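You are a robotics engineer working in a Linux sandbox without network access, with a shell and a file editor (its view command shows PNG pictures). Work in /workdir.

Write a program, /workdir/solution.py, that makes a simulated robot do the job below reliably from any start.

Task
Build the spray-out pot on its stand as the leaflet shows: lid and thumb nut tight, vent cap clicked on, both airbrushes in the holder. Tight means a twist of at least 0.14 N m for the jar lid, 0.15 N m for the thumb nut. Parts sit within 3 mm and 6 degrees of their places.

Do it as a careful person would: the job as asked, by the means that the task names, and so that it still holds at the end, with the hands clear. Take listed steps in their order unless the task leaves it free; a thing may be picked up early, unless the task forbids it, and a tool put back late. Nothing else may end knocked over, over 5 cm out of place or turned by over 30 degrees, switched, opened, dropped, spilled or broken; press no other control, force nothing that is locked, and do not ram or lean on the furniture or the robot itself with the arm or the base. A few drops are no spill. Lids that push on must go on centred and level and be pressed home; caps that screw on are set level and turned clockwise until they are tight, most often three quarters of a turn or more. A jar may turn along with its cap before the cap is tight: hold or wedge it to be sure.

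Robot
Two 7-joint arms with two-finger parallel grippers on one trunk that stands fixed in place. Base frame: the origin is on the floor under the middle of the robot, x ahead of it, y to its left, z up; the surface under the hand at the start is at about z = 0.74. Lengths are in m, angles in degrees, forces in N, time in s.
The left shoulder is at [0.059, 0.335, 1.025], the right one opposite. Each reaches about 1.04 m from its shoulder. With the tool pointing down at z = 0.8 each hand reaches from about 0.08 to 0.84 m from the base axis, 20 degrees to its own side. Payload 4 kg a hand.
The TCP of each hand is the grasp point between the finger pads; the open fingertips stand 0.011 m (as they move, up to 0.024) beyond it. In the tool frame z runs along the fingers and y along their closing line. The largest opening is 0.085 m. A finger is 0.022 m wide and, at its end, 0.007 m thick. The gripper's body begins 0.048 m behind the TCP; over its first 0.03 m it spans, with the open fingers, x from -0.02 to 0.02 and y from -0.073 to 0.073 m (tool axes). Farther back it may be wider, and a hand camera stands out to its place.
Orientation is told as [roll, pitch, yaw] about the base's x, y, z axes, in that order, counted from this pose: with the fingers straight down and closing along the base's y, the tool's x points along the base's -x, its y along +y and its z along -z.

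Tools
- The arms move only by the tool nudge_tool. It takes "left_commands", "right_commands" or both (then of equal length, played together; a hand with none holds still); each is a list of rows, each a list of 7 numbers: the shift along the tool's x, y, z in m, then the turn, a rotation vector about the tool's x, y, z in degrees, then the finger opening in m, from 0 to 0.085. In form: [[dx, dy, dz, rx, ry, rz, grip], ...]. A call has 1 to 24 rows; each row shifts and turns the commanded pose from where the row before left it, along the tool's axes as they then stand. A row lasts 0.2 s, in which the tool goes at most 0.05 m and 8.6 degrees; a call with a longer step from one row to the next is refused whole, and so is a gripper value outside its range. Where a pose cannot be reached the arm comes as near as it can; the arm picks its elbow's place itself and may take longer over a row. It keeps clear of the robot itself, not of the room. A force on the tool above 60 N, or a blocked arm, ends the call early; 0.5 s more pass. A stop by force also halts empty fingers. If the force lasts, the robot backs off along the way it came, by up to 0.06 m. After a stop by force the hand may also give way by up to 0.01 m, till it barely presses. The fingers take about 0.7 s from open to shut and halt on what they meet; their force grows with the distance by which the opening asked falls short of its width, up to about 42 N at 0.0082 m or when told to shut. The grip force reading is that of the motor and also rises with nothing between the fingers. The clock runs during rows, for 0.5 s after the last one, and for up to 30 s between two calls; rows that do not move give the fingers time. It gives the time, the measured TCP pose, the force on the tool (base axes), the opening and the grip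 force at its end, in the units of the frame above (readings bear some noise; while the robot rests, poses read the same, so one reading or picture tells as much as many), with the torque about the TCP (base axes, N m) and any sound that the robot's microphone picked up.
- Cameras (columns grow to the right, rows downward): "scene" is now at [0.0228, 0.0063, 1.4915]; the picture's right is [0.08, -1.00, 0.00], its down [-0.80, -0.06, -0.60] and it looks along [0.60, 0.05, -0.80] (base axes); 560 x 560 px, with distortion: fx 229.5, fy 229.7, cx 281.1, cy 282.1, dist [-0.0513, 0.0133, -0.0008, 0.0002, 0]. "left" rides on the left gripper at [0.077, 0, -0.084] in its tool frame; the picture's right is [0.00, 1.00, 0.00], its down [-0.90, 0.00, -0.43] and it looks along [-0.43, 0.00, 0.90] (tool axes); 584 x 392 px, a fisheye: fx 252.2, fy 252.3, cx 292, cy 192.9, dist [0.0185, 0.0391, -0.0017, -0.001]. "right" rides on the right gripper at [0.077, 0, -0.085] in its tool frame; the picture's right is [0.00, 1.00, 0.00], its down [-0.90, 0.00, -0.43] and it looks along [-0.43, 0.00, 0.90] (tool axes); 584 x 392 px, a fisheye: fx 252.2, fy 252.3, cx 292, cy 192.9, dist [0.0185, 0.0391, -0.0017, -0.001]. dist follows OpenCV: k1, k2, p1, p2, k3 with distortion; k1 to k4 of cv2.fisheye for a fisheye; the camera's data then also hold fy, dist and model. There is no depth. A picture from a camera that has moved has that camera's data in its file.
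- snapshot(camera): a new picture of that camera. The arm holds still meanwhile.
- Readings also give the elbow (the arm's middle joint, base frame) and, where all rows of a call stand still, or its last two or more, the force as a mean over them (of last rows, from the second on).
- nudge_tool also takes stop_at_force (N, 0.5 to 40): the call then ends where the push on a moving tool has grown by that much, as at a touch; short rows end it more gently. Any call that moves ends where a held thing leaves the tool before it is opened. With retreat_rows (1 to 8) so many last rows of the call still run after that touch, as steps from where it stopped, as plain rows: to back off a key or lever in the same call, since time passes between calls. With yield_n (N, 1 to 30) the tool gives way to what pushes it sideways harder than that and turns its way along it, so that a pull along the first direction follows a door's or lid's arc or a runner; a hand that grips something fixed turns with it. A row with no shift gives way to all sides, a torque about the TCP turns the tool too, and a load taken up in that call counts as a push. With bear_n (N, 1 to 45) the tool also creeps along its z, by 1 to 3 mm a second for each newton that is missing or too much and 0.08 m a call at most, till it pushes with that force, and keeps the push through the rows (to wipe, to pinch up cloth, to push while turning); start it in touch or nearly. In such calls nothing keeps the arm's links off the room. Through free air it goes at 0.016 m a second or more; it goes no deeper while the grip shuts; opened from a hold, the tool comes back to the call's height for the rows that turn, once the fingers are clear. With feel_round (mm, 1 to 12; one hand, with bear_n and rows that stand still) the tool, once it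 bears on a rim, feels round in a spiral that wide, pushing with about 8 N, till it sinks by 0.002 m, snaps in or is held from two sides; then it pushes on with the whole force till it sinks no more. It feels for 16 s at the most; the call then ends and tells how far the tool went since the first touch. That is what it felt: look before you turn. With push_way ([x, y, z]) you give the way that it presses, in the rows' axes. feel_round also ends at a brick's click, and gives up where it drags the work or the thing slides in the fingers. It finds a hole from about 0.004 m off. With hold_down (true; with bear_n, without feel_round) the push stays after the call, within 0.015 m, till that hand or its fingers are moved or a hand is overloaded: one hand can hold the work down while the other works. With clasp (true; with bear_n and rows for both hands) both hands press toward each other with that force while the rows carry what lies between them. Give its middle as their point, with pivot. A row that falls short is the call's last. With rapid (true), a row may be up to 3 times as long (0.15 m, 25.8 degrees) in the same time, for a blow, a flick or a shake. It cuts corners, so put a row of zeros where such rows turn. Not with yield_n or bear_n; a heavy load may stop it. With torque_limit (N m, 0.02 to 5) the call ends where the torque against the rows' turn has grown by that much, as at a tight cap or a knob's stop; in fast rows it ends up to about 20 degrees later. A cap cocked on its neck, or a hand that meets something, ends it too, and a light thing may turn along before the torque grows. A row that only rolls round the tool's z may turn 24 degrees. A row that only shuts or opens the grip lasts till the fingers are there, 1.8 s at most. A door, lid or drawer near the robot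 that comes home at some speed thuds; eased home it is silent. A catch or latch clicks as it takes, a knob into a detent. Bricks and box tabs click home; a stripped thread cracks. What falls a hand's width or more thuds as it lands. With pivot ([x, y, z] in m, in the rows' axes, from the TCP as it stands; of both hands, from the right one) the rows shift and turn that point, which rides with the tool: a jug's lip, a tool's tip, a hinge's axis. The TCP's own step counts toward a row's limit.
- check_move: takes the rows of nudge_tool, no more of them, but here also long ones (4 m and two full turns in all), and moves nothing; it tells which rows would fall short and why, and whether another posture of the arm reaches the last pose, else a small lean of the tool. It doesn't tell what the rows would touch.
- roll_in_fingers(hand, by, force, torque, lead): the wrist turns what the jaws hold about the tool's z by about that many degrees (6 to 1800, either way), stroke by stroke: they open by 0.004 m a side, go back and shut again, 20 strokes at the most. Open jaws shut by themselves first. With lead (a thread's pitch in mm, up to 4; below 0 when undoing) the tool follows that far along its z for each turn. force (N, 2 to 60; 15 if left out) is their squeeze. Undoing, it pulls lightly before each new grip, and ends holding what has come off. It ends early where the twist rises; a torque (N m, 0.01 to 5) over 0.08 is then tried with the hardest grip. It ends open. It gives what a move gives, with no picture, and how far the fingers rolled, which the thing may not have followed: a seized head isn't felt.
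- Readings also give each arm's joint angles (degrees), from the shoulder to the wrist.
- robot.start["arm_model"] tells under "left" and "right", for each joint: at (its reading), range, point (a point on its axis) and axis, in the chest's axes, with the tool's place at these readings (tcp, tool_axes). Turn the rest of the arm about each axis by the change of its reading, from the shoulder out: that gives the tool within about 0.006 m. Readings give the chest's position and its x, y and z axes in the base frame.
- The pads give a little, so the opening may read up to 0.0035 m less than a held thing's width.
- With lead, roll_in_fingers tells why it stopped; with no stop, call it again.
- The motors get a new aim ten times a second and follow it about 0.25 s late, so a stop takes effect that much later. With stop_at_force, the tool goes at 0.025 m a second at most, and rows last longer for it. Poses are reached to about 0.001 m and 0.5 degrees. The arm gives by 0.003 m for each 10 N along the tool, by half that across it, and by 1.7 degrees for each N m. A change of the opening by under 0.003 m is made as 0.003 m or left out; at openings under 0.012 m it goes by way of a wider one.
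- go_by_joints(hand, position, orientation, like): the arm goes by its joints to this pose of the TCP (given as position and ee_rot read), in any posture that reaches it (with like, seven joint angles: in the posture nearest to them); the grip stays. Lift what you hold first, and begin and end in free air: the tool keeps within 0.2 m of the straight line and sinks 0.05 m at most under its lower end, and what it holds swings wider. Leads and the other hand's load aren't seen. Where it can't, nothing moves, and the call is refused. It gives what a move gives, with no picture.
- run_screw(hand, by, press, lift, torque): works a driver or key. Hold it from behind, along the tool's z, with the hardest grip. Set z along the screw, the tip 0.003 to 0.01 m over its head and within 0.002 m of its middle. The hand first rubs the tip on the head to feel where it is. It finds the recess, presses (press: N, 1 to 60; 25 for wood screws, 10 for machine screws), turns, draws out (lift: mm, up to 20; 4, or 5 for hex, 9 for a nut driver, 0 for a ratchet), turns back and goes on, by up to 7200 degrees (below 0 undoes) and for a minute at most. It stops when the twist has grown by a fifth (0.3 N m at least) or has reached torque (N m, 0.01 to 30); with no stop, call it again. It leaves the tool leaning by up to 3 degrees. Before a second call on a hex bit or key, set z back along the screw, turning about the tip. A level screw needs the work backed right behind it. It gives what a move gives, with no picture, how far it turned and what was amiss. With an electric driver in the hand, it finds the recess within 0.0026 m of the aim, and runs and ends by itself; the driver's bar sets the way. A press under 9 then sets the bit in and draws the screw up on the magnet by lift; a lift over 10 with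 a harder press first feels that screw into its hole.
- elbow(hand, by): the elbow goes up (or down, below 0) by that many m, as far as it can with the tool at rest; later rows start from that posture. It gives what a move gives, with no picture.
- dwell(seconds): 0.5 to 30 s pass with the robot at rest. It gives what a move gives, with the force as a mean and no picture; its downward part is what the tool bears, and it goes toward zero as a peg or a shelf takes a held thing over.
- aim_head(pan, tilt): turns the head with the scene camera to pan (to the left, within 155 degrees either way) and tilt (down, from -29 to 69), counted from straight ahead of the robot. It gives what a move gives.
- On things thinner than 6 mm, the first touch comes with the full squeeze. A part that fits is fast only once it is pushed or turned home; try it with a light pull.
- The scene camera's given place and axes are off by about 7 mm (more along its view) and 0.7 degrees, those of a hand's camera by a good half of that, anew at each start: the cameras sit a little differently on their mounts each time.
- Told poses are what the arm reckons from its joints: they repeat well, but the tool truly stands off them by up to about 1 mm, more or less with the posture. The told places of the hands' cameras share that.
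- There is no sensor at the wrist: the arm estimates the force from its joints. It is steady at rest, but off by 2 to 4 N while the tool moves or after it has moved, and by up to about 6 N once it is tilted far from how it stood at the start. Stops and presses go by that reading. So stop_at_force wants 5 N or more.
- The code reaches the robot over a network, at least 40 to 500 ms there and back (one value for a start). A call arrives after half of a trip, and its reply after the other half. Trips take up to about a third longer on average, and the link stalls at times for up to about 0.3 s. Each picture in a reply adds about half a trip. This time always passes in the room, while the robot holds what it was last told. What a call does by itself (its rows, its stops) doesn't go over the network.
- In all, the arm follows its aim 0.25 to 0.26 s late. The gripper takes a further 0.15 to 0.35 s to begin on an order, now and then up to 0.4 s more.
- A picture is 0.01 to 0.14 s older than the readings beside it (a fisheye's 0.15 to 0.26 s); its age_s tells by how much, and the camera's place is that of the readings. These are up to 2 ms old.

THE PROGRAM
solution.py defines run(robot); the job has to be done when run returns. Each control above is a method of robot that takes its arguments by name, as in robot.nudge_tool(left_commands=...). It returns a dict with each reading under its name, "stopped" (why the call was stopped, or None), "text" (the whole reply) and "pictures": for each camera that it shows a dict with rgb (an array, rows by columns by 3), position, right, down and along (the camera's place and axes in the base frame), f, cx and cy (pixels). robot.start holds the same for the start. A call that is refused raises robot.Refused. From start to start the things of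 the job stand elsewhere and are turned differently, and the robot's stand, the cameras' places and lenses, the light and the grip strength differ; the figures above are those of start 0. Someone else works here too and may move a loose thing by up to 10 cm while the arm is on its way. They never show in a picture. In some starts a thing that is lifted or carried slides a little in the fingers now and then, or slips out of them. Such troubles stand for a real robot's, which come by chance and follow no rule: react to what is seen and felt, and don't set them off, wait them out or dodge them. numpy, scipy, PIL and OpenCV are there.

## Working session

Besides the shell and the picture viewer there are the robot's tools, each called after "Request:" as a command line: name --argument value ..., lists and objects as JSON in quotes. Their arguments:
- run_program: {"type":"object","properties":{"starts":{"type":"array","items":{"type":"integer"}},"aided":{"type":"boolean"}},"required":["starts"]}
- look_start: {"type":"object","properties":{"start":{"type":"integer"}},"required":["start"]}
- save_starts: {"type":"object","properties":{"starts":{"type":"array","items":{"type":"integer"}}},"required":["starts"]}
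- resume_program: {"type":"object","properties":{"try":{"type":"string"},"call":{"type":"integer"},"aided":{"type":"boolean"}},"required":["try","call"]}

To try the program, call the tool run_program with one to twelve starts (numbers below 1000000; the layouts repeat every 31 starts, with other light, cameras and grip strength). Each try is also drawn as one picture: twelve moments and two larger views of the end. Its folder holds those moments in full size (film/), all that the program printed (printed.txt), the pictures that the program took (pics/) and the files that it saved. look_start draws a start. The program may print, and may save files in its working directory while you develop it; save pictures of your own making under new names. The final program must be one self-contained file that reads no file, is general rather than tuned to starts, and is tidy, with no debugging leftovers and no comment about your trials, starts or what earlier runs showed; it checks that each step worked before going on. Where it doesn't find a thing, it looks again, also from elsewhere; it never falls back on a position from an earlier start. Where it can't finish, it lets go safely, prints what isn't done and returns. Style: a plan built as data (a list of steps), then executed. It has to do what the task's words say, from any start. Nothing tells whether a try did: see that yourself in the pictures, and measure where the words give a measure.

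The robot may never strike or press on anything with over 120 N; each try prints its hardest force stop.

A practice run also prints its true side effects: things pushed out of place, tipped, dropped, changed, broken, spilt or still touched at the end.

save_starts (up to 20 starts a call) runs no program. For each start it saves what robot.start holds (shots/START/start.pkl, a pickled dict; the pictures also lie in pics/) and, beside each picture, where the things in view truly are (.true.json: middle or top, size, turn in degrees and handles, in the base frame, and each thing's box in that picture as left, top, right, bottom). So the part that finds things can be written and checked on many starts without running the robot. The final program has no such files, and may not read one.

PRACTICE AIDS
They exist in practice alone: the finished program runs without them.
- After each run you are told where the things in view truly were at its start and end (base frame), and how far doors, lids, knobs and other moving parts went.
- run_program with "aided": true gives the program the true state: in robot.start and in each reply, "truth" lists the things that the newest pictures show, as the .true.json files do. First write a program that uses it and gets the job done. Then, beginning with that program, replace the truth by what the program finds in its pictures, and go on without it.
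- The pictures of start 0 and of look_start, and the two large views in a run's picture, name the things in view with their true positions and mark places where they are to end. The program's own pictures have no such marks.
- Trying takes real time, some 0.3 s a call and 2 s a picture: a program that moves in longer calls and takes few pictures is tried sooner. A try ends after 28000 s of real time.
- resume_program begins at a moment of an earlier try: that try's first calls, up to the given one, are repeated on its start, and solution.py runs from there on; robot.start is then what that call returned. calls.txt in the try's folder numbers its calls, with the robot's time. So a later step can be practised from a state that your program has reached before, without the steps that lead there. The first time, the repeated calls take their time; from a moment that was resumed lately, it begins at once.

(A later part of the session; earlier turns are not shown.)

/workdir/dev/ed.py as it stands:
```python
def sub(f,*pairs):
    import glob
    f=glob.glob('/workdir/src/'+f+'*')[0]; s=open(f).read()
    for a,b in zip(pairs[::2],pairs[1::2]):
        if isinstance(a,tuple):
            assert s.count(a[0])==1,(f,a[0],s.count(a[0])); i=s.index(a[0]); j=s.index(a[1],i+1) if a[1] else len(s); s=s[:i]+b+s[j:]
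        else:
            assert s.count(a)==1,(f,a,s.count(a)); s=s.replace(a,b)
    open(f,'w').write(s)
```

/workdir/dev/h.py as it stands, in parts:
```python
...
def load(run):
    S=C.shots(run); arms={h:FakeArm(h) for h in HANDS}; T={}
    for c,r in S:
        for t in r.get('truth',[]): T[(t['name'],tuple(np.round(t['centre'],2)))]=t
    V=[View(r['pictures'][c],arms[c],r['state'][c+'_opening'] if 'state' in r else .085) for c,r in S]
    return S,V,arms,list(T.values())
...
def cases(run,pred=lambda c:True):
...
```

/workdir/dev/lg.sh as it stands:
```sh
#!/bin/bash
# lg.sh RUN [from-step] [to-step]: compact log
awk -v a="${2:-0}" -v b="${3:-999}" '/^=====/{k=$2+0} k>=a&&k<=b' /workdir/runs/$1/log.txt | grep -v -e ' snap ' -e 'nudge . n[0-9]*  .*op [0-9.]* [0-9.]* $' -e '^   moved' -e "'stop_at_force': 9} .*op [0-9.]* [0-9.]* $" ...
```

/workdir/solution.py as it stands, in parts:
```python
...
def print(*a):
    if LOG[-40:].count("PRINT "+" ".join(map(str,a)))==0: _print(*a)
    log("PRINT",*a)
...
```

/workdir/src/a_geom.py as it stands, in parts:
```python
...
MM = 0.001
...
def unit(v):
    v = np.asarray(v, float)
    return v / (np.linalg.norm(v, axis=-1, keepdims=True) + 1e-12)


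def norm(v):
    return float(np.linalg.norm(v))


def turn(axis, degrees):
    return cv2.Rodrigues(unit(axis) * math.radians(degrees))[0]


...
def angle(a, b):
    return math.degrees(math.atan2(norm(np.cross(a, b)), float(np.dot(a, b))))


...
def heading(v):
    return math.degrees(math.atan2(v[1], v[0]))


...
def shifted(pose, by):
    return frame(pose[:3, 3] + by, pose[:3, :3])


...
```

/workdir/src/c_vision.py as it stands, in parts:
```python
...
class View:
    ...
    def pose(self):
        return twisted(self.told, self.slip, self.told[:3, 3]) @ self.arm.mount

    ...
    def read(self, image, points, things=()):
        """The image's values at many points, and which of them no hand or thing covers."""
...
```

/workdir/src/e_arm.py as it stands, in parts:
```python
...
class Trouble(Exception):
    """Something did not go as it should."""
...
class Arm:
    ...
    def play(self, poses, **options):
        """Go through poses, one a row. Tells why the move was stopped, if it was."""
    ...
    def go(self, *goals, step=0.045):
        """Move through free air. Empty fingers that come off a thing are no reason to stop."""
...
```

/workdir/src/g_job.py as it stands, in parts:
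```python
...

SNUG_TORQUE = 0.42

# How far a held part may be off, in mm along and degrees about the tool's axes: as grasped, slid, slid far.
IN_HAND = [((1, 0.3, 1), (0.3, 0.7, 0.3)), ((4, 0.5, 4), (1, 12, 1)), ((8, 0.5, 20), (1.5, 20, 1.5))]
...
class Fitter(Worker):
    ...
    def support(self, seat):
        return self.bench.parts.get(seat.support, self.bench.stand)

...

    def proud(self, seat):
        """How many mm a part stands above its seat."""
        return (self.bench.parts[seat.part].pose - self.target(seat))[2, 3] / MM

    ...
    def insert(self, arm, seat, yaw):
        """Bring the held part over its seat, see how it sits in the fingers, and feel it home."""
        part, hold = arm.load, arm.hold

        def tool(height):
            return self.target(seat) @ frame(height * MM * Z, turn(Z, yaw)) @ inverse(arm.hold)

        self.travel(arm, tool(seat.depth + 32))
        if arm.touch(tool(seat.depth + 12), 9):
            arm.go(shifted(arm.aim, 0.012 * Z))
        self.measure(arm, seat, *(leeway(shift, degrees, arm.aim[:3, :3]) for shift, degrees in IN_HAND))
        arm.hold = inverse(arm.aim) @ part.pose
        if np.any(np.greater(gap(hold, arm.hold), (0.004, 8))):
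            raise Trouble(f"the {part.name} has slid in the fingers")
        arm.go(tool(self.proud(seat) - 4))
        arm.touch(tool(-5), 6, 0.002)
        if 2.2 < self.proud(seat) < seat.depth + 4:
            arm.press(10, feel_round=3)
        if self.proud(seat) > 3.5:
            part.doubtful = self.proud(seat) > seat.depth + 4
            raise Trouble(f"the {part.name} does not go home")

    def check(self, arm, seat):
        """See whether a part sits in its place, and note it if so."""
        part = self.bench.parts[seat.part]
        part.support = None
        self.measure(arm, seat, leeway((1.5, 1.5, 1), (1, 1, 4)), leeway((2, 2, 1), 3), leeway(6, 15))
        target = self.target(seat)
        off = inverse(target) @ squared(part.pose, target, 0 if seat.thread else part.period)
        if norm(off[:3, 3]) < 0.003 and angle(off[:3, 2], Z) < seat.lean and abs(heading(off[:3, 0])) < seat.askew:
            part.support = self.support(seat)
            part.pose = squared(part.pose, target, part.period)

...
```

Request:
run_program --starts '[21711,22431,23145,23860,24574,25288,26002,26716,27430,28144,28858,29572]'

```text
start 21711: the program ran to its end; ended at 1208 s after 617 calls; force stops 0; side effects: none; picture: runs/039_start21711/film.png
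truly, at the start (base frame, m): jar middle [0.692, 0.286, 0.78], turned 128.0 degrees; splash guard middle [0.475, 0.344, 0.759], turned 178.0 degrees; vent filter middle [0.592, 0.289, 0.754], turned -159.0 degrees; square post middle [0.708, -0.25, 0.8], turned -90.0 degrees; holder bar middle [0.753, 0.021, 0.752], turned -91.0 degrees; red-handled airbrush middle [0.573, -0.345, 0.749], turned 56.0 degrees; red-handled airbrush middle [0.566, -0.244, 0.78], turned -90.0 degrees; jar lid middle [0.469, 0.209, 0.763], turned -58.0 degrees; vent cap middle [0.619, 0.152, 0.756], turned -40.0 degrees; thumb nut middle [0.728, 0.119, 0.753], turned -160.0 degrees; pot stand middle [0.563, 0.0, 0.765], turned -90.0 degrees; pot board middle [0.608, 0.0, 0.751], turned -90.0 degrees; pad box middle [0.523, 0.505, 0.754], turned -2.0 degrees; polish tin middle [0.513, 0.585, 0.753], turned -90.0 degrees; pot leaflet middle [0.881, 0.0, 0.873], turned -91.0 degrees
truly, at the end (base frame, m): jar middle [0.563, 0.061, 0.792], turned -116.0 degrees; square post middle [0.563, -0.058, 0.812], turned -90.0 degrees; holder bar middle [0.562, -0.058, 0.851], turned -91.0 degrees; red-handled airbrush middle [0.566, -0.098, 0.875], turned -92.0 degrees; red-handled airbrush middle [0.567, -0.018, 0.875], turned -91.0 degrees; jar lid middle [0.561, 0.061, 0.833], turned -89.0 degrees; vent cap middle [0.563, 0.061, 0.853], turned -75.0 degrees; thumb nut middle [0.562, -0.058, 0.862], turned -166.0 degrees; ink middle [0.488, -0.495, 0.777], turned -90.0 degrees; thinner middle [0.493, -0.565, 0.777], turned -90.0 degrees; fixative middle [0.558, -0.53, 0.777], turned -90.0 degrees; pad box middle [0.523, 0.505, 0.754], turned -2.0 degrees; polish tin middle [0.513, 0.585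, 0.753], turned -90.0 degrees; lacquer bottle middle [0.548, 0.665, 0.777], turned -90.0 degrees; folded white t-shirt middle [0.353, -0.71, 0.771], turned -89.0 degrees; folded white t-shirt middle [0.363, -0.706, 0.75], turned -91.0 degrees
click the vent cap on: the fingers did not close on the vent cap
done

start 22431: the program ran to its end; ended at 1133 s after 563 calls; force stops 0; side effects: none; picture: runs/039_start22431/film.png
truly, at the start (base frame, m): jar middle [0.734, 0.321, 0.78], turned -126.0 degrees; splash guard middle [0.587, 0.396, 0.759], turned -179.0 degrees; vent filter middle [0.631, 0.302, 0.754], turned -73.0 degrees; square post middle [0.708, -0.2, 0.8], turned -90.0 degrees; holder bar middle [0.716, -0.125, 0.754], turned -14.0 degrees; red-handled airbrush middle [0.54, -0.24, 0.753], turned 52.0 degrees; red-handled airbrush middle [0.448, -0.061, 0.75], turned -37.0 degrees; jar lid middle [0.572, 0.227, 0.763], turned 165.0 degrees; vent cap middle [0.709, 0.181, 0.756], turned 59.0 degrees; thumb nut middle [0.654, -0.018, 0.753], turned -8.0 degrees; pot stand middle [0.563, 0.05, 0.765], turned -90.0 degrees; pot board middle [0.608, 0.05, 0.751], turned -90.0 degrees; pad box middle [0.523, 0.555, 0.754], turned -2.0 degrees; ink middle [0.488, -0.445, 0.777], turned -90.0 degrees
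truly, at the end (base frame, m): jar middle [0.563, 0.112, 0.792], turned 167.0 degrees; square post middle [0.562, -0.008, 0.812], turned -90.0 degrees; holder bar middle [0.561, -0.008, 0.851], turned 90.0 degrees; red-handled airbrush middle [0.567, -0.047, 0.874], turned -91.0 degrees; red-handled airbrush middle [0.565, 0.032, 0.875], turned -90.0 degrees; jar lid middle [0.561, 0.112, 0.833], turned -88.0 degrees; vent cap middle [0.563, 0.112, 0.853], turned 52.0 degrees; thumb nut middle [0.561, -0.008, 0.862], turned -11.0 degrees; thinner middle [0.493, -0.515, 0.777], turned -90.0 degrees; ink middle [0.488, -0.445, 0.777], turned -90.0 degrees; fixative middle [0.558, -0.48, 0.777], turned -90.0 degrees; pad box middle [0.523, 0.555, 0.754], turned -2.0 degrees; polish tin middle [0.513, 0.635, 0.753], turned -90.0 degrees; folded white t-shirt middle [0.353, -0.66, 0.771], turned -89.0 degrees; folded white t-shirt middle [0.363, -0.656, 0.75], turned -91.0 degrees; caddy middle [0.543, -0.665, 0.757], turned -90.0 degrees
done

start 23145: the program ran to its end; ended at 1023 s after 533 calls; force stops 0; side effects: none; picture: runs/039_start23145/film.png
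truly, at the start (base frame, m): jar middle [0.701, 0.251, 0.78], turned 18.0 degrees; splash guard middle [0.434, 0.225, 0.759], turned -86.0 degrees; vent filter middle [0.531, 0.097, 0.754], turned -76.0 degrees; square post middle [0.708, -0.3, 0.8], turned -90.0 degrees; holder bar middle [0.707, -0.049, 0.754], turned 131.0 degrees; red-handled airbrush middle [0.441, -0.179, 0.749], turned 39.0 degrees; red-handled airbrush middle [0.514, -0.391, 0.749], turned 143.0 degrees; jar lid middle [0.593, 0.22, 0.763], turned 156.0 degrees; vent cap middle [0.683, -0.159, 0.756], turned 89.0 degrees; thumb nut middle [0.703, -0.263, 0.753], turned 172.0 degrees; pot stand middle [0.563, -0.05, 0.765], turned -90.0 degrees; pad box middle [0.523, 0.455, 0.754], turned -2.0 degrees; pot board middle [0.608, -0.05, 0.751], turned -90.0 degrees; pot leaflet middle [0.879, 0.058, 0.873], turned -89.0 degrees; polish tin middle [0.513, 0.535, 0.753], turned -90.0 degrees
truly, at the end (base frame, m): jar middle [0.564, 0.013, 0.792], turned -72.0 degrees; square post middle [0.563, -0.108, 0.812], turned -89.0 degrees; holder bar middle [0.562, -0.108, 0.851], turned 95.0 degrees; red-handled airbrush middle [0.563, -0.068, 0.875], turned -87.0 degrees; red-handled airbrush middle [0.571, -0.148, 0.875], turned -88.0 degrees; jar lid middle [0.561, 0.012, 0.833], turned -90.0 degrees; vent cap middle [0.564, 0.013, 0.853], turned 104.0 degrees; thumb nut middle [0.562, -0.108, 0.862], turned -165.0 degrees; ink middle [0.488, -0.545, 0.777], turned -90.0 degrees; polish tin middle [0.513, 0.535, 0.753], turned -90.0 degrees; thinner middle [0.493, -0.615, 0.777], turned -90.0 degrees; pad box middle [0.523, 0.455, 0.754], turned -2.0 degrees; fixative middle [0.558, -0.58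, 0.777], turned -90.0 degrees; lacquer bottle middle [0.548, 0.615, 0.777], turned -90.0 degrees; touch-up bottle middle [0.543, 0.685, 0.777], turned -90.0 degrees; brown carton right top flap middle [0.445, 0.675, 0.744], turned to -0.0 degrees (shut 90.0, open 0.0)
truly, parts that move: brown carton right top flap turns from 90 (shut) to 0 (open) degrees: -0 at the start, -0 to -0 on the way, -0 at the end; brown carton right wall turns from 90 (shut) to 0 (open) degrees: 2 at the start, 2 to 2 on the way, 2 at the end
click the vent cap on: the vent cap has slid in the fingers
set the first airbrush into the holder: the first airbrush has slid in the fingers
done

start 23860: the program ran to its end; ended at 1433 s after 593 calls; force stops 0; side effects: none; picture: runs/039_start23860/film.png
truly, at the start (base frame, m): jar middle [0.644, 0.348, 0.78], turned 20.0 degrees; splash guard middle [0.54, 0.212, 0.765], turned -112.0 degrees; vent filter middle [0.755, 0.313, 0.751], turned 139.0 degrees; square post middle [0.708, -0.2, 0.8], turned -90.0 degrees; holder bar middle [0.715, 0.052, 0.754], turned 42.0 degrees; red-handled airbrush middle [0.566, -0.125, 0.78], turned -90.0 degrees; red-handled airbrush middle [0.526, -0.272, 0.751], turned 50.0 degrees; jar lid middle [0.502, 0.299, 0.763], turned 40.0 degrees; vent cap middle [0.696, 0.208, 0.756], turned 153.0 degrees; thumb nut middle [0.698, -0.126, 0.753], turned 93.0 degrees; pot stand middle [0.563, 0.05, 0.765], turned -90.0 degrees; pad box middle [0.523, 0.555, 0.754], turned -2.0 degrees; pot board middle [0.608, 0.05, 0.751], turned -90.0 degrees; polish tin middle [0.513, 0.635, 0.753], turned -90.0 degrees; pot leaflet middle [0.874, 0.037, 0.873], turned -90.0 degrees
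truly, at the end (base frame, m): jar middle [0.564, 0.112, 0.792], turned 53.0 degrees; square post middle [0.562, -0.009, 0.812], turned -90.0 degrees; holder bar middle [0.562, -0.009, 0.851], turned 88.0 degrees; red-handled airbrush middle [0.567, 0.031, 0.875], turned -90.0 degrees; red-handled airbrush middle [0.565, -0.049, 0.875], turned -91.0 degrees; jar lid middle [0.562, 0.112, 0.833], turned -87.0 degrees; vent cap middle [0.564, 0.112, 0.853], turned 144.0 degrees; thumb nut middle [0.562, -0.009, 0.862], turned 98.0 degrees; thinner middle [0.493, -0.515, 0.777], turned -90.0 degrees; ink middle [0.488, -0.445, 0.777], turned -90.0 degrees; fixative middle [0.558, -0.48, 0.777], turned -90.0 degrees; pad box middle [0.523, 0.555, 0.754], turned -2.0 degrees; polish tin middle [0.513, 0.635, 0.753], turned -90.0 degrees; folded white t-shirt middle [0.353, -0.66, 0.771], turned -89.0 degrees; folded white t-shirt middle [0.363, -0.656, 0.75], turned -91.0 degrees; caddy middle [0.543, -0.665, 0.757], turned -90.0 degrees
truly, parts that move: brown carton right top flap turns from 90 (shut) to 0 (open) degrees: -0 at the start, -0 to -0 on the way, -0 at the end
set the filter into the lid: the filter has slid in the fingers
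set the filter into the lid: the filter does not go home
done

start 24574: the program ran to its end; ended at 1127 s after 561 calls; force stops 0; side effects: none; picture: runs/039_start24574/film.png
truly, at the start (base frame, m): jar middle [0.794, 0.391, 0.78], turned -93.0 degrees; splash guard middle [0.611, 0.387, 0.765], turned 103.0 degrees; vent filter middle [0.522, 0.17, 0.754], turned -121.0 degrees; square post middle [0.758, -0.15, 0.8], turned -90.0 degrees; holder bar middle [0.753, 0.192, 0.754], turned 176.0 degrees; red-handled airbrush middle [0.532, -0.22, 0.751], turned 52.0 degrees; red-handled airbrush middle [0.616, -0.145, 0.78], turned -90.0 degrees; jar lid middle [0.558, 0.301, 0.763], turned -105.0 degrees; vent cap middle [0.674, 0.29, 0.756], turned 59.0 degrees; thumb nut middle [0.709, 0.041, 0.753], turned -50.0 degrees; pad box middle [0.573, 0.605, 0.754], turned -2.0 degrees; polish tin middle [0.563, 0.685, 0.753], turned -90.0 degrees; lacquer bottle middle [0.598, 0.765, 0.777], turned -90.0 degrees; pot stand middle [0.613, 0.1, 0.765], turned -90.0 degrees; pot board middle [0.658, 0.1, 0.751], turned -90.0 degrees
truly, at the end (base frame, m): jar middle [0.614, 0.163, 0.792], turned 89.0 degrees; square post middle [0.613, 0.042, 0.812], turned -90.0 degrees; holder bar middle [0.613, 0.042, 0.851], turned 90.0 degrees; red-handled airbrush middle [0.619, 0.002, 0.874], turned -91.0 degrees; red-handled airbrush middle [0.617, 0.082, 0.875], turned -89.0 degrees; jar lid middle [0.611, 0.163, 0.833], turned -89.0 degrees; vent cap middle [0.614, 0.163, 0.853], turned 33.0 degrees; thumb nut middle [0.613, 0.042, 0.862], turned -50.0 degrees; thinner middle [0.543, -0.465, 0.777], turned -90.0 degrees; folded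 white t-shirt middle [0.403, -0.61, 0.771], turned -89.0 degrees; ink middle [0.538, -0.395, 0.777], turned -90.0 degrees; folded white t-shirt middle [0.413, -0.606, 0.75], turned -91.0 degrees; fixative middle [0.608, -0.43, 0.777], turned -90.0 degrees; pad box middle [0.573, 0.605, 0.754], turned -2.0 degrees; caddy middle [0.593, -0.615, 0.757], turned -90.0 degrees; polish tin middle [0.563, 0.685, 0.753], turned -90.0 degrees
truly, parts that move: brown carton right wall turns from 90 (shut) to 0 (open) degrees: 2 at the start, 2 to 2 on the way, 2 at the end; brown carton right top flap turns from 90 (shut) to 0 (open) degrees: -0 at the start, -0 to -0 on the way, -0 at the end
done

start 25288: the program ran to its end; ended at 1151 s after 575 calls; force stops 0; side effects: none; picture: runs/039_start25288/film.png
truly, at the start (base frame, m): jar middle [0.748, 0.207, 0.78], turned 170.0 degrees; splash guard middle [0.573, 0.223, 0.762], turned -81.0 degrees; vent filter middle [0.649, 0.16, 0.754], turned 97.0 degrees; square post middle [0.758, -0.35, 0.8], turned -90.0 degrees; holder bar middle [0.738, -0.149, 0.754], turned -149.0 degrees; red-handled airbrush middle [0.505, -0.256, 0.751], turned 32.0 degrees; red-handled airbrush middle [0.62, -0.429, 0.75], turned 73.0 degrees; jar lid middle [0.525, 0.072, 0.763], turned 119.0 degrees; vent cap middle [0.706, 0.0, 0.756], turned -35.0 degrees; thumb nut middle [0.716, -0.286, 0.753], turned -142.0 degrees; pot stand middle [0.613, -0.1, 0.765], turned -90.0 degrees; pot board middle [0.658, -0.1, 0.751], turned -90.0 degrees; pad box middle [0.573, 0.405, 0.754], turned -2.0 degrees; ink middle [0.538, -0.595, 0.777], turned -90.0 degrees
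truly, at the end (base frame, m): jar middle [0.614, -0.038, 0.792], turned 108.0 degrees; square post middle [0.612, -0.158, 0.812], turned -90.0 degrees; holder bar middle [0.612, -0.158, 0.851], turned -92.0 degrees; red-handled airbrush middle [0.615, -0.198, 0.874], turned -92.0 degrees; red-handled airbrush middle [0.617, -0.118, 0.875], turned -92.0 degrees; jar lid middle [0.612, -0.038, 0.833], turned -90.0 degrees; vent cap middle [0.614, -0.038, 0.853], turned -42.0 degrees; thumb nut middle [0.611, -0.158, 0.862], turned -118.0 degrees; ink middle [0.538, -0.595, 0.777], turned -90.0 degrees; polish tin middle [0.563, 0.485, 0.753], turned -90.0 degrees; lacquer bottle middle [0.598, 0.565, 0.777], turned -90.0 degrees; brown carton right wall middle [0.413, 0.625, 0.744], turned to 2.0 degrees (shut 90.0, open 0.0); pad box middle [0.573, 0.405, 0.754], turned -2.0 degrees; thinner middle [0.543, -0.665, 0.777], turned -90.0 degrees; brown carton back wall middle [0.413, 0.655, 0.751], turned to 178.0 degrees (shut 90.0, open 0.0); touch-up bottle middle [0.593, 0.635, 0.777], turned -90.0 degrees
truly, parts that move: brown carton right wall turns from 90 (shut) to 0 (open) degrees: 2 at the start, 2 to 2 on the way, 2 at the end; brown carton right top flap turns from 90 (shut) to 0 (open) degrees: -0 at the start, -0 to -0 on the way, -0 at the end; brown carton back wall turns from 90 (shut) to 0 (open) degrees: 178 at the start, 178 to 178 on the way, 178 at the end
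done

start 26002: the program ran to its end; ended at 1158 s after 583 calls; force stops 0; side effects: none; picture: runs/039_start26002/film.png
truly, at the start (base frame, m): jar middle [0.712, 0.249, 0.78], turned -82.0 degrees; splash guard middle [0.438, 0.067, 0.759], turned -102.0 degrees; vent filter middle [0.49, 0.026, 0.754], turned 160.0 degrees; square post middle [0.708, -0.25, 0.8], turned -90.0 degrees; holder bar middle [0.665, 0.001, 0.754], turned -62.0 degrees; red-handled airbrush middle [0.566, -0.174, 0.78], turned -90.0 degrees; red-handled airbrush middle [0.447, -0.235, 0.75], turned -17.0 degrees; jar lid middle [0.494, 0.193, 0.763], turned 38.0 degrees; vent cap middle [0.692, 0.156, 0.756], turned 8.0 degrees; thumb nut middle [0.745, -0.043, 0.753], turned -98.0 degrees; pot stand middle [0.563, 0.0, 0.765], turned -90.0 degrees; pot board middle [0.608, 0.0, 0.751], turned -90.0 degrees; pad box middle [0.523, 0.505, 0.754], turned -2.0 degrees; pot leaflet middle [0.878, 0.007, 0.873], turned -91.0 degrees; ink middle [0.488, -0.495, 0.777], turned -90.0 degrees; polish tin middle [0.513, 0.585, 0.753], turned -90.0 degrees
truly, at the end (base frame, m): jar middle [0.562, 0.062, 0.792], turned -26.0 degrees; square post middle [0.561, -0.058, 0.812], turned -90.0 degrees; holder bar middle [0.561, -0.058, 0.851], turned -91.0 degrees; red-handled airbrush middle [0.565, -0.018, 0.875], turned -89.0 degrees; red-handled airbrush middle [0.565, -0.098, 0.874], turned -92.0 degrees; jar lid middle [0.56, 0.062, 0.833], turned -89.0 degrees; vent cap middle [0.562, 0.062, 0.853], turned -17.0 degrees; thumb nut middle [0.56, -0.058, 0.862], turned -93.0 degrees; ink middle [0.488, -0.495, 0.777], turned -90.0 degrees; thinner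 middle [0.493, -0.565, 0.777], turned -90.0 degrees; fixative middle [0.558, -0.53, 0.777], turned -90.0 degrees; pad box middle [0.523, 0.505, 0.754], turned -2.0 degrees; polish tin middle [0.513, 0.585, 0.753], turned -90.0 degrees; lacquer bottle middle [0.548, 0.665, 0.777], turned -90.0 degrees; folded white t-shirt middle [0.353, -0.71, 0.771], turned -89.0 degrees; folded white t-shirt middle [0.363, -0.706, 0.75], turned -91.0 degrees
hang the splash guard into the jar: the splash guard has slipped out of the fingers
done

start 26716: the program ran to its end; ended at 1060 s after 525 calls; force stops 0; side effects: none; picture: runs/039_start26716/film.png
truly, at the start (base frame, m): jar middle [0.728, 0.205, 0.78], turned -90.0 degrees; splash guard middle [0.643, 0.21, 0.765], turned -90.0 degrees; vent filter middle [0.533, 0.117, 0.754], turned -136.0 degrees; square post middle [0.758, -0.3, 0.8], turned -90.0 degrees; holder bar middle [0.737, 0.014, 0.754], turned -134.0 degrees; red-handled airbrush middle [0.61, -0.367, 0.752], turned 131.0 degrees; red-handled airbrush middle [0.616, -0.294, 0.78], turned -90.0 degrees; jar lid middle [0.596, 0.125, 0.763], turned -90.0 degrees; vent cap middle [0.717, 0.096, 0.756], turned -17.0 degrees; thumb nut middle [0.793, -0.128, 0.753], turned -9.0 degrees; pot stand middle [0.613, -0.05, 0.765], turned -90.0 degrees; pot board middle [0.658, -0.05, 0.751], turned -90.0 degrees; pot leaflet middle [0.928, -0.104, 0.873], turned -92.0 degrees; pad box middle [0.573, 0.455, 0.754], turned -2.0 degrees; ink middle [0.538, -0.545, 0.777], turned -90.0 degrees
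truly, at the end (base frame, m): jar middle [0.613, 0.012, 0.792], turned 82.0 degrees; square post middle [0.612, -0.108, 0.812], turned -90.0 degrees; holder bar middle [0.612, -0.108, 0.851], turned -92.0 degrees; red-handled airbrush middle [0.615, -0.148, 0.874], turned -92.0 degrees; red-handled airbrush middle [0.617, -0.068, 0.875], turned -92.0 degrees; jar lid middle [0.611, 0.012, 0.833], turned -90.0 degrees; vent cap middle [0.613, 0.012, 0.853], turned -31.0 degrees; thumb nut middle [0.611, -0.108, 0.862], turned 18.0 degrees; ink middle [0.538, -0.545, 0.777], turned -90.0 degrees; thinner middle [0.543, -0.615, 0.777], turned -90.0 degrees; polish tin middle [0.563, 0.535, 0.753], turned -90.0 degrees; pad box middle [0.573, 0.455, 0.754], turned -2.0 degrees; fixative middle [0.608, -0.58, 0.777], turned -90.0 degrees; lacquer bottle middle [0.598, 0.615, 0.777], turned -90.0 degrees; brown carton right wall middle [0.413, 0.675, 0.744], turned to 2.0 degrees (shut 90.0, open 0.0); touch-up bottle middle [0.593, 0.685, 0.777], turned -90.0 degrees
truly, parts that move: brown carton right wall turns from 90 (shut) to 0 (open) degrees: 2 at the start, 2 to 2 on the way, 2 at the end
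done

start 27430: the program ran to its end; ended at 1200 s after 534 calls; force stops 0; side effects: none; picture: runs/039_start27430/film.png
truly, at the start (base frame, m): jar middle [0.732, 0.286, 0.78], turned -162.0 degrees; splash guard middle [0.514, 0.205, 0.765], turned 106.0 degrees; vent filter middle [0.482, 0.043, 0.754], turned 44.0 degrees; square post middle [0.708, -0.2, 0.8], turned -90.0 degrees; holder bar middle [0.726, 0.18, 0.754], turned 108.0 degrees; red-handled airbrush middle [0.592, -0.279, 0.751], turned -90.0 degrees; red-handled airbrush middle [0.566, -0.195, 0.78], turned -90.0 degrees; jar lid middle [0.522, 0.294, 0.763], turned 171.0 degrees; vent cap middle [0.617, 0.227, 0.756], turned -144.0 degrees; thumb nut middle [0.697, -0.001, 0.753], turned 110.0 degrees; pad box middle [0.523, 0.555, 0.754], turned -2.0 degrees; pot stand middle [0.563, 0.05, 0.765], turned -90.0 degrees; polish tin middle [0.513, 0.635, 0.753], turned -90.0 degrees; pot board middle [0.608, 0.05, 0.751], turned -90.0 degrees; lacquer bottle middle [0.548, 0.715, 0.777], turned -90.0 degrees
truly, at the end (base frame, m): jar middle [0.563, 0.112, 0.792], turned 132.0 degrees; square post middle [0.562, -0.009, 0.812], turned -89.0 degrees; holder bar middle [0.562, -0.009, 0.851], turned 93.0 degrees; red-handled airbrush middle [0.57, -0.048, 0.874], turned -89.0 degrees; red-handled airbrush middle [0.564, 0.032, 0.875], turned -87.0 degrees; jar lid middle [0.56, 0.112, 0.833], turned -90.0 degrees; vent cap middle [0.563, 0.112, 0.853], turned -156.0 degrees; thumb nut middle [0.562, -0.009, 0.862], turned 95.0 degrees; thinner middle [0.493, -0.515, 0.777], turned -90.0 degrees; ink middle [0.488, -0.445, 0.777], turned -90.0 degrees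; fixative middle [0.558, -0.48, 0.777], turned -90.0 degrees; pad box middle [0.523, 0.555, 0.754], turned -2.0 degrees; polish tin middle [0.513, 0.635, 0.753], turned -90.0 degrees; folded white t-shirt middle [0.353, -0.66, 0.771], turned -89.0 degrees; folded white t-shirt middle [0.363, -0.656, 0.75], turned -91.0 degrees; caddy middle [0.543, -0.665, 0.757], turned -90.0 degrees
truly, parts that move: brown carton right top flap turns from 90 (shut) to 0 (open) degrees: -0 at the start, -0 to -0 on the way, -0 at the end
done

start 28144: the program ran to its end; ended at 1221 s after 631 calls; force stops 0; side effects: none; picture: runs/039_start28144/film.png
truly, at the start (base frame, m): jar middle [0.548, 0.261, 0.78], turned 1.0 degrees; splash guard middle [0.441, 0.072, 0.759], turned -60.0 degrees; vent filter middle [0.631, 0.318, 0.751], turned -28.0 degrees; square post middle [0.708, -0.25, 0.8], turned -90.0 degrees; holder bar middle [0.684, -0.129, 0.754], turned 36.0 degrees; red-handled airbrush middle [0.453, -0.196, 0.75], turned -77.0 degrees; red-handled airbrush middle [0.568, -0.317, 0.751], turned 58.0 degrees; jar lid middle [0.501, 0.173, 0.763], turned -23.0 degrees; vent cap middle [0.682, 0.179, 0.756], turned -176.0 degrees; thumb nut middle [0.71, 0.121, 0.753], turned 157.0 degrees; pot stand middle [0.563, 0.0, 0.765], turned -90.0 degrees; pad box middle [0.523, 0.505, 0.754], turned -2.0 degrees; pot board middle [0.608, 0.0, 0.751], turned -90.0 degrees; polish tin middle [0.513, 0.585, 0.753], turned -90.0 degrees; ink middle [0.488, -0.495, 0.777], turned -90.0 degrees
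truly, at the end (base frame, m): jar middle [0.564, 0.062, 0.792], turned 95.0 degrees; square post middle [0.562, -0.057, 0.812], turned -90.0 degrees; holder bar middle [0.562, -0.057, 0.851], turned 93.0 degrees; red-handled airbrush middle [0.563, -0.017, 0.875], turned -89.0 degrees; red-handled airbrush middle [0.568, -0.098, 0.875], turned -90.0 degrees; jar lid middle [0.561, 0.062, 0.833], turned -90.0 degrees; vent cap middle [0.564, 0.062, 0.853], turned 153.0 degrees; thumb nut middle [0.561, -0.057, 0.862], turned 149.0 degrees; ink middle [0.488, -0.495, 0.777], turned -90.0 degrees; thinner middle [0.493, -0.565, 0.777], turned -90.0 degrees; fixative middle [0.558, -0.53, 0.777], turned -90.0 degrees; pad box middle [0.523, 0.505, 0.754], turned -2.0 degrees; polish tin middle [0.513, 0.585, 0.753], turned -90.0 degrees; lacquer bottle middle [0.548, 0.665, 0.777], turned -90.0 degrees; folded white t-shirt middle [0.353, -0.71, 0.771], turned -89.0 degrees; folded white t-shirt middle [0.363, -0.706, 0.75], turned -91.0 degrees
truly, parts that move: brown carton right top flap turns from 90 (shut) to 0 (open) degrees: -0 at the start, -0 to -0 on the way, -0 at the end; brown carton right wall turns from 90 (shut) to 0 (open) degrees: 2 at the start, 2 to 2 on the way, 2 at the end
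set the lid on the jar: the lid has slid in the fingers
click the vent cap on: the vent cap is no longer where it was
done

start 28858: the program ran to its end; ended at 1437 s after 635 calls; force stops 0; side effects: none; picture: runs/039_start28858/film.png
truly, at the start (base frame, m): jar middle [0.74, 0.294, 0.78], turned 8.0 degrees; splash guard middle [0.588, 0.294, 0.765], turned -47.0 degrees; vent filter middle [0.511, 0.067, 0.752], turned 8.0 degrees; square post middle [0.758, -0.25, 0.8], turned -90.0 degrees; holder bar middle [0.694, 0.034, 0.754], turned 92.0 degrees; red-handled airbrush middle [0.616, -0.175, 0.78], turned -90.0 degrees; red-handled airbrush middle [0.618, -0.373, 0.747], turned 9.0 degrees; jar lid middle [0.537, 0.202, 0.763], turned -131.0 degrees; vent cap middle [0.733, 0.204, 0.756], turned 51.0 degrees; thumb nut middle [0.767, -0.09, 0.753], turned 41.0 degrees; pot stand middle [0.613, 0.0, 0.765], turned -90.0 degrees; pot board middle [0.658, 0.0, 0.751], turned -90.0 degrees; pad box middle [0.573, 0.505, 0.754], turned -2.0 degrees
truly, at the end (base frame, m): jar middle [0.614, 0.061, 0.792], turned -143.0 degrees; square post middle [0.613, -0.058, 0.812], turned -90.0 degrees; holder bar middle [0.613, -0.058, 0.851], turned 88.0 degrees; red-handled airbrush middle [0.619, -0.019, 0.874], turned -89.0 degrees; red-handled airbrush middle [0.616, -0.098, 0.875], turned -92.0 degrees; jar lid middle [0.611, 0.061, 0.833], turned -90.0 degrees; vent cap middle [0.614, 0.061, 0.853], turned 16.0 degrees; thumb nut middle [0.613, -0.058, 0.862], turned 41.0 degrees; ink middle [0.538, -0.495, 0.777], turned -90.0 degrees; thinner middle [0.543, -0.565, 0.777], turned -90.0 degrees; pad box middle [0.573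, 0.505, 0.754], turned -2.0 degrees; fixative middle [0.608, -0.53, 0.777], turned -90.0 degrees; polish tin middle [0.563, 0.585, 0.753], turned -90.0 degrees; folded white t-shirt middle [0.403, -0.71, 0.771], turned -89.0 degrees; lacquer bottle middle [0.598, 0.665, 0.777], turned -90.0 degrees; folded white t-shirt middle [0.413, -0.706, 0.75], turned -91.0 degrees
truly, parts that move: brown carton right wall turns from 90 (shut) to 0 (open) degrees: 2 at the start, 2 to 2 on the way, 2 at the end; brown carton right top flap turns from 90 (shut) to 0 (open) degrees: -0 at the start, -0 to -0 on the way, -0 at the end
hang the splash guard into the jar: the splash guard is no longer where it was
set the thumb nut on the stud: the thumb nut has slipped out of the fingers
done

start 29572: the program ran to its end; ended at 991 s after 495 calls; force stops 0; side effects: none; picture: runs/039_start29572/film.png
truly, at the start (base frame, m): jar middle [0.774, 0.27, 0.78], turned -34.0 degrees; splash guard middle [0.645, 0.294, 0.765], turned -19.0 degrees; vent filter middle [0.519, 0.1, 0.754], turned 51.0 degrees; square post middle [0.758, -0.25, 0.8], turned -90.0 degrees; holder bar middle [0.696, 0.099, 0.754], turned -105.0 degrees; red-handled airbrush middle [0.616, -0.175, 0.78], turned -90.0 degrees; red-handled airbrush middle [0.616, -0.245, 0.78], turned -90.0 degrees; jar lid middle [0.559, 0.188, 0.763], turned -167.0 degrees; vent cap middle [0.792, -0.001, 0.756], turned 17.0 degrees; thumb nut middle [0.775, 0.102, 0.753], turned 73.0 degrees; pot stand middle [0.613, 0.0, 0.765], turned -90.0 degrees; pad box middle [0.573, 0.505, 0.754], turned -2.0 degrees; pot board middle [0.658, 0.0, 0.751], turned -90.0 degrees; polish tin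 middle [0.563, 0.585, 0.753], turned -90.0 degrees
truly, at the end (base frame, m): jar middle [0.614, 0.062, 0.792], turned -158.0 degrees; square post middle [0.613, -0.058, 0.812], turned -89.0 degrees; holder bar middle [0.613, -0.058, 0.851], turned -91.0 degrees; red-handled airbrush middle [0.618, -0.098, 0.874], turned -92.0 degrees; red-handled airbrush middle [0.619, -0.019, 0.875], turned -89.0 degrees; jar lid middle [0.612, 0.062, 0.833], turned -90.0 degrees; vent cap middle [0.614, 0.062, 0.853], turned 46.0 degrees; thumb nut middle [0.613, -0.058, 0.862], turned 54.0 degrees; ink middle [0.538, -0.495, 0.777], turned -90.0 degrees; thinner middle [0.543, -0.565, 0.777], turned -90.0 degrees; pad box middle [0.573, 0.505, 0.754], turned -2.0 degrees; fixative middle [0.608, -0.53, 0.777], turned -90.0 degrees; polish tin middle [0.563, 0.585, 0.753], turned -90.0 degrees; folded white t-shirt middle [0.403, -0.71, 0.771], turned -89.0 degrees; lacquer bottle middle [0.598, 0.665, 0.777], turned -90.0 degrees; folded white t-shirt middle [0.413, -0.706, 0.75], turned -91.0 degrees
truly, parts that move: brown carton right wall turns from 90 (shut) to 0 (open) degrees: 2 at the start, 2 to 2 on the way, 2 at the end; brown carton right top flap turns from 90 (shut) to 0 (open) degrees: -0 at the start, -0 to -0 on the way, -0 at the end
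done
```

```bash
cd /workdir && cat src/*.py > solution.py; python3 - <<'E'
import pickle,glob,numpy as np,math
for f in sorted(glob.glob('/workdir/runs/039_*/cases.pkl')):
    out=[]
    for c in pickle.load(open(f,'rb')):
        P=c['poses'].get('holder bar')
        if P is not None and P[2,3]>.83 and 'priors' in c:
            y=(math.degrees(math.atan2(P[1,0],P[0,0]))+90)%180-90
            out.append(f"{c['part'][0]}{y:.1f}")
    print(f.split('/')[-2][9:],*out)
E
W=200 bash dev/lg.sh 039_start23145 12 15 | grep -v "None\|elbow" | head -30
```

```text
21711 h1.6 h1.5 t-0.9 t-1.4 t-1.4 t-3.5 t-4.6 t-4.8 t-3.8 t-2.2 f-1.7 f-2.1 s-1.5 s-2.0 s-1.8 s-1.6 s-1.1 f-1.1 s-0.9
22431 h1.0 h0.2 t-1.0 t-0.0 t0.7 t-1.7 t-2.2 t-1.0 t-2.3 t-1.6 t-1.5 f-0.6 f-0.5 s-0.6 s-0.6 s-0.7 s-0.4 s0.0 f-0.1 s-0.3
23145 h0.2 h-0.0 t-0.0 t-1.1 t-0.7 t-1.8 t-1.5 t-1.4 t-0.9 t-1.1 f2.7 f2.7 f4.3 s4.1 s4.7 s5.3 f5.3 s5.2
23860 h-0.4 h-0.3 t0.8 t1.2 t0.7 t0.8 t0.7 t0.7 t0.2 t0.6 f-2.9 f-1.6 s-1.4 s-1.4 s-1.4 s-1.6 s-1.7 f-1.6 s-1.3
24574 h0.2 h0.4 t0.4 t0.4 t0.4 t-0.6 t-0.4 t-1.1 t-1.0 t-0.7 t-0.5 f-1.5 f-0.3 s-0.5 s-0.8 s-1.2 s-0.0 s-0.5 f-0.1 s-0.3
25288 h0.1 h0.2 t-0.6 t0.2 t0.5 t0.4 t1.3 t1.3 t1.2 t1.1 f-0.6 f-1.8 f-1.6 f-1.8 f-1.5 s-1.7 s-2.3 s-2.2 s-1.7 s-1.8 s-1.7 f-1.8 s-1.9
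26002 h0.0 h-0.4 t1.2 t0.5 t0.9 t0.2 t1.5 t1.6 t2.1 t2.1 f-2.0 f-1.3 s-1.1 s-0.9 s-1.2 s-1.3 s-1.1 f-1.0 s-1.1
26716 h0.0 h0.6 t1.7 t1.3 t1.3 t1.2 t-0.1 t-0.1 t-0.2 t-0.1 f-4.3 f-2.8 s-2.4 s-2.3 s-1.8 s-2.6 s-2.0 f-2.1 s-2.4
27430 h1.1 h0.7 t-0.3 t-0.4 t-0.7 t-0.8 t-2.1 t-0.6 t-0.4 t-0.7 f-0.1 f1.6 s2.2 s2.5 s2.3 s2.4 s3.1 f3.2 s3.3
28144 h-0.3 h-0.4 t1.0 t2.0 t1.9 t1.4 t1.4 t1.2 t-0.2 t-0.2 f0.2 f2.4 f2.6 f3.4 f2.8 s2.9 s2.6 s2.6 s2.7 s2.8 f2.7 s2.8
28858 h-0.5 h-0.5 t0.8 t0.1 t0.0 t0.5 t1.2 t1.2 t2.1 t1.7 f-1.4 f-1.7 f-1.5 s-1.5 s-1.5 s-1.6 s-1.5 s-1.6 f-1.6 f-1.8 f-1.8 s-2.0
29572 h-0.4 h0.3 t-0.1 t-1.5 t0.2 t0.5 t0.6 t0.5 t-1.4 t-1.5 t-1.3 f-3.5 f-2.6 s-2.3 s-1.7 f-1.6 s-1.7
===== 12 426 t 869.1
CHOOSE first airbrush left cost 6.2 open 0.035 take-tilt 14 give-tilt 80 tool [-32.3  17.6  28.3]
CHOOSE first airbrush right cost 4.9 open 0.035 take-tilt 6 give-tilt 90 tool [-31.8  17.9  25.2]
SHOWS ['pick'] first airbrush True [0.63] [ 443.7 -174.5  750.1] tilt 93.6 yaw -123.5 
SHOWS ['insert'] first airbrush True [0.51, 0.6] [562.7 -73.5 910.6] tilt 3.4 yaw -1.4 
   JUMP first airbrush [-0.6 -4.1  5.6] [-3.4 -0.9 -0.8] 5.1s
PRINT set the first airbrush into the holder: the first airbrush has slid in the fingers
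CHOOSE first airbrush left cost 1.5 open 0.000 take-tilt 80 give-tilt 77 tool [-31.6  19.6  24.5]
SHOWS ['insert'] first airbrush True [0.53, 0.6] [561.8 -69.6 904.5] tilt 0.3 yaw 1.0 
  #464 t931.1 nudge l n16 {'stop_at_force': 6} [0.5294, -0.0502, 0.8995] [30.7, -74.0, -118.1] F [-2.3, 0.2, 4.4] op 0.0224 43.7 stopped in row 16 (left hand): TOUCH
INSERTED first airbrush proud -0.4
SHOWS ['check'] first airbrush True [0.61, 0.69] [560.5 -66.5 874.2] tilt 1.5 yaw 2.7 
   JUMP first airbrush [-1.1  2.2 -0.6] [-1.6 -0.4  1.7] 1.0s
CHECK first airbrush True [-0.2  0.3 -0.8]
===== 13 470 t 935.7
CHOOSE second airbrush right cost 5.7 open 0.035 take-tilt 29 give-tilt 60 tool [-33.2  15.5  34. ]
CHOOSE second airbrush right cost 3.9 open 0.035 take-tilt 5 give-tilt 90 tool [-31.8  17.9  25.2]
SHOWS ['pick'] second airbrush True [0.64] [ 507.9 -390.8  749.8] tilt 90.0 yaw -21.3 
SHOWS ['insert'] second airbrush True [0.59, 0.0] [ 565.9 -148.3  904.6] tilt 2.6 yaw 2.2 
  #495 t973.9 nudge r n16 {'stop_at_force': 6} [0.5336, -0.1328, 0.9092] [16.8, -56.3, -103.0] F [1.9, -3.2, 2.9] op 0.0224 43.7 stopped in row 16 (right hand): TOUCH
INSERTED second airbrush proud -0.3
SHOWS ['check'] second airbrush True [0.55, 0.0] [ 568.9 -151.2  874.7] tilt 4.7 yaw -2.3 
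   JUMP second airbrush [ 2.1 -4.5 -0.3] [ 4.3 -1.7 -3.6] 4.0s
CHECK second airbrush False [ 3.5 -3.7 -0.7]
SHOWS ['check'] second airbrush True [0.73, 0.73] [ 564.6 -148.8  875.3] tilt 3.3 yaw 1.3 
   JUMP second airbrush [-4.3  2.8  0.7] [-3.6 -1.5  3.4] 1.1s
CHECK second airbrush True [-1.2 -0.4 -0.2]
===== 14 512 t 997.2
SHOWS ['check'] first airbrush True [0.7, 0.65] [557.2 -68.9 875. ] tilt 3.2 yaw 2.6 
CHECK first airbrush True [-1.1  0.1 -0.3]
```

```bash
cd /workdir && python3 - <<'E'
exec(open('/workdir/dev/ed.py').read())
sub('g','''    def proud(self, seat):''','''    def swerve(self, seat):
        """How far a seat is off to the side because its support has turned within its play."""
        yaws = [heading(thing.pose[:3, 0]) for thing in (self.support(seat), self.bench.stand)]
        return (turn(Z, yaws[0]) - turn(Z, yaws[1])) @ seat.place * MM

    def proud(self, seat):''','''            raise Trouble(f"the {part.name} does not go home")
''','''            raise Trouble(f"the {part.name} does not go home")
        swerve = self.swerve(seat)
        if norm(swerve) > 0.8 * MM:
            square = shifted(arm.aim, -swerve)
            arm.go(shifted(square, -PLAY * unit(swerve)))
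            arm.go(square)
''','''"""Bring the held part over its seat, see how it sits in the fingers, and feel it home."""''',
'''"""Bring the held part over its seat, see how it sits in the fingers, and feel it home. A support
        that stands askew is drawn square by it."""''',
'''        if norm(off[:3, 3]) < 0.003 and angle(off[:3, 2], Z) < seat.lean and abs(heading(off[:3, 0])) < seat.askew:
''','''        in_place = norm(off[:3, 3]) < 3 * MM and norm(self.swerve(seat)) < 2.2 * MM
        if in_place and angle(off[:3, 2], Z) < seat.lean and abs(heading(off[:3, 0])) < seat.askew:
''','SNUG_TORQUE = 0.42\n','SNUG_TORQUE = 0.42\nPLAY = 0.8 * MM\n')
E
W=190 bash dev/lg.sh 039_start21711 7 7 | grep -v "None\|elbow" | head -8;  W=190 bash dev/lg.sh 039_start23860 6 6 | grep -v "None\|elbow" | head -30
```

```text
===== 7 262 t 490.2
CHOOSE vent cap left cost -0.2 open 0.057 take-tilt 0 give-tilt 0 tool [ 0.   0.  32.5]
SHOWS ['pick'] vent cap True [0.81] [619.  152.6 746.1] tilt 0.4 yaw 7.4 
PRINT click the vent cap on: the fingers did not close on the vent cap
  #275 t509.6 nudge l n9 {'stop_at_force': 15} [0.6193, 0.1526, 0.8239] [-0.1, 0.7, 37.2] F [0.3, 0.5, -2.7] op 0.012 0.1 
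FIND vent cap True [713.9 182.7 746.3] tilt 0.0 yaw 0.7 [np.float64(0.83), np.float64(0.27), np.float64(0.27)]  1.2s
CHOOSE vent cap left cost -0.2 open 0.057 take-tilt 0 give-tilt 0 tool [ 0.   0.  32.5]
SHOWS ['pick'] vent cap True [0.76] [713.8 182.9 746.3] tilt 0.2 yaw 0.7 
===== 6 218 t 503.4
CHOOSE filter left cost 4.6 open 0.044 take-tilt 1 give-tilt 24 tool [-5.4  0.  33.8]
SHOWS ['pick'] filter True [0.81] [752.5 312.8 745.1] tilt 25.1 yaw -2.2 
SHOWS ['insert'] filter True [0.69, 0.03] [563.6 112.3 866.6] tilt 6.1 yaw 29.6 
   JUMP filter [1.3 0.5 5.3] [-3.6  5.  -0.3] 1.6s
PRINT set the filter into the lid: the filter has slid in the fingers
CHOOSE filter left cost 1.9 open 0.000 take-tilt 24 give-tilt 30 tool [-8.9 -0.1 27.7]
SHOWS ['insert'] filter True [0.7, 0.0] [564.1 111.6 860.5] tilt 0.3 yaw 30.1 
  #251 t571.9 nudge l n9 {'stop_at_force': 6} [0.5555, 0.1072, 0.8783] [-0.5, 30.0, -149.9] F [0.1, 1.8, -1.6] op 0.022 40.9 stopped in row 7 (left hand): TOUCH
  #252 t589.4 nudge l n8 {'bear_n': 10, 'feel_round': 3} [0.5542, 0.1063, 0.8773] [-0.2, 30.6, -148.2] F [3.2, 1.7, 6.5] op 0.022 40.9 the left tool went since the first touch: [-0.0017, -0.
  #253 t592.0 nudge l n8 {'bear_n': 4} [0.5539, 0.1065, 0.8774] [0.0, 30.5, -149.1] F [2.1, 1.3, 4.2] op 0.022 40.4 
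PRINT set the filter into the lid: the filter does not go home
  #255 t596.5 nudge l n10 {'stop_at_force': 15} [0.5515, 0.1071, 0.9188] [-0.7, 30.2, -149.4] F [-0.8, 1.0, -3.1] op 0.022 40.6 
CHOOSE filter left cost 1.9 open 0.000 take-tilt 30 give-tilt 30 tool [-8.9 -0.1 27.8]
SHOWS ['insert'] filter True [0.62, 0.0] [560.9 111.4 857. ] tilt 0.7 yaw 29.8 
  #268 t621.2 nudge l n8 {'stop_at_force': 6} [0.5563, 0.1068, 0.8771] [-0.8, 30.6, -150.3] F [-0.6, 2.5, -0.9] op 0.022 40.7 stopped in row 6 (left hand): TOUCH
  #269 t638.7 nudge l n8 {'bear_n': 10, 'feel_round': 3} [0.5553, 0.108, 0.877] [-0.2, 31.0, -149.1] F [0.7, -0.6, 6.1] op 0.022 40.5 the left tool went since the first touch: [-0.0016, 0.00
  #270 t641.2 nudge l n8 {'bear_n': 4} [0.5551, 0.1083, 0.877] [-0.1, 31.0, -149.6] F [0.5, -0.6, 3.7] op 0.022 40.3 
PRINT set the filter into the lid: the filter does not go home
  #272 t645.7 nudge l n10 {'stop_at_force': 15} [0.5532, 0.1102, 0.918] [-0.9, 30.7, -150.0] F [-1.3, 0.4, -1.9] op 0.022 40.5 
CHOOSE filter left cost 1.8 open 0.000 take-tilt 31 give-tilt 30 tool [-8.1 -0.4 29.1]
SHOWS ['insert'] filter True [0.69, 0.0] [562.5 112.  856.7] tilt 0.7 yaw 30.2 
  #285 t670.4 nudge l n8 {'stop_at_force': 6} [0.5565, 0.1073, 0.8768] [-0.9, 30.7, -149.5] F [0.0, 1.1, -0.3] op 0.022 41.5 stopped in row 7 (left hand): TOUCH
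  #286 t688.0 nudge l n8 {'bear_n': 10, 'feel_round': 3} [0.5567, 0.1086, 0.8767] [-0.3, 30.8, -150.2] F [-2.4, -0.7, 6.3] op 0.022 40.9 the left tool went since the first touch: [0.0, 0.001
  #287 t690.5 nudge l n8 {'bear_n': 4} [0.5573, 0.1093, 0.8769] [-0.1, 31.0, -149.3] F [-1.8, -1.0, 3.9] op 0.022 40.7 
INSERTED filter proud 2.9
SHOWS ['check'] filter True [0.92, 0.49] [563.8 112.  844.4] tilt 0.3 yaw 30.4 
   JUMP filter [-0.4 -1.5 -2.1] [ 0.3  0.2 -0. ] 0.3s
CHECK filter True [-0.2  0.3  0.8]
```

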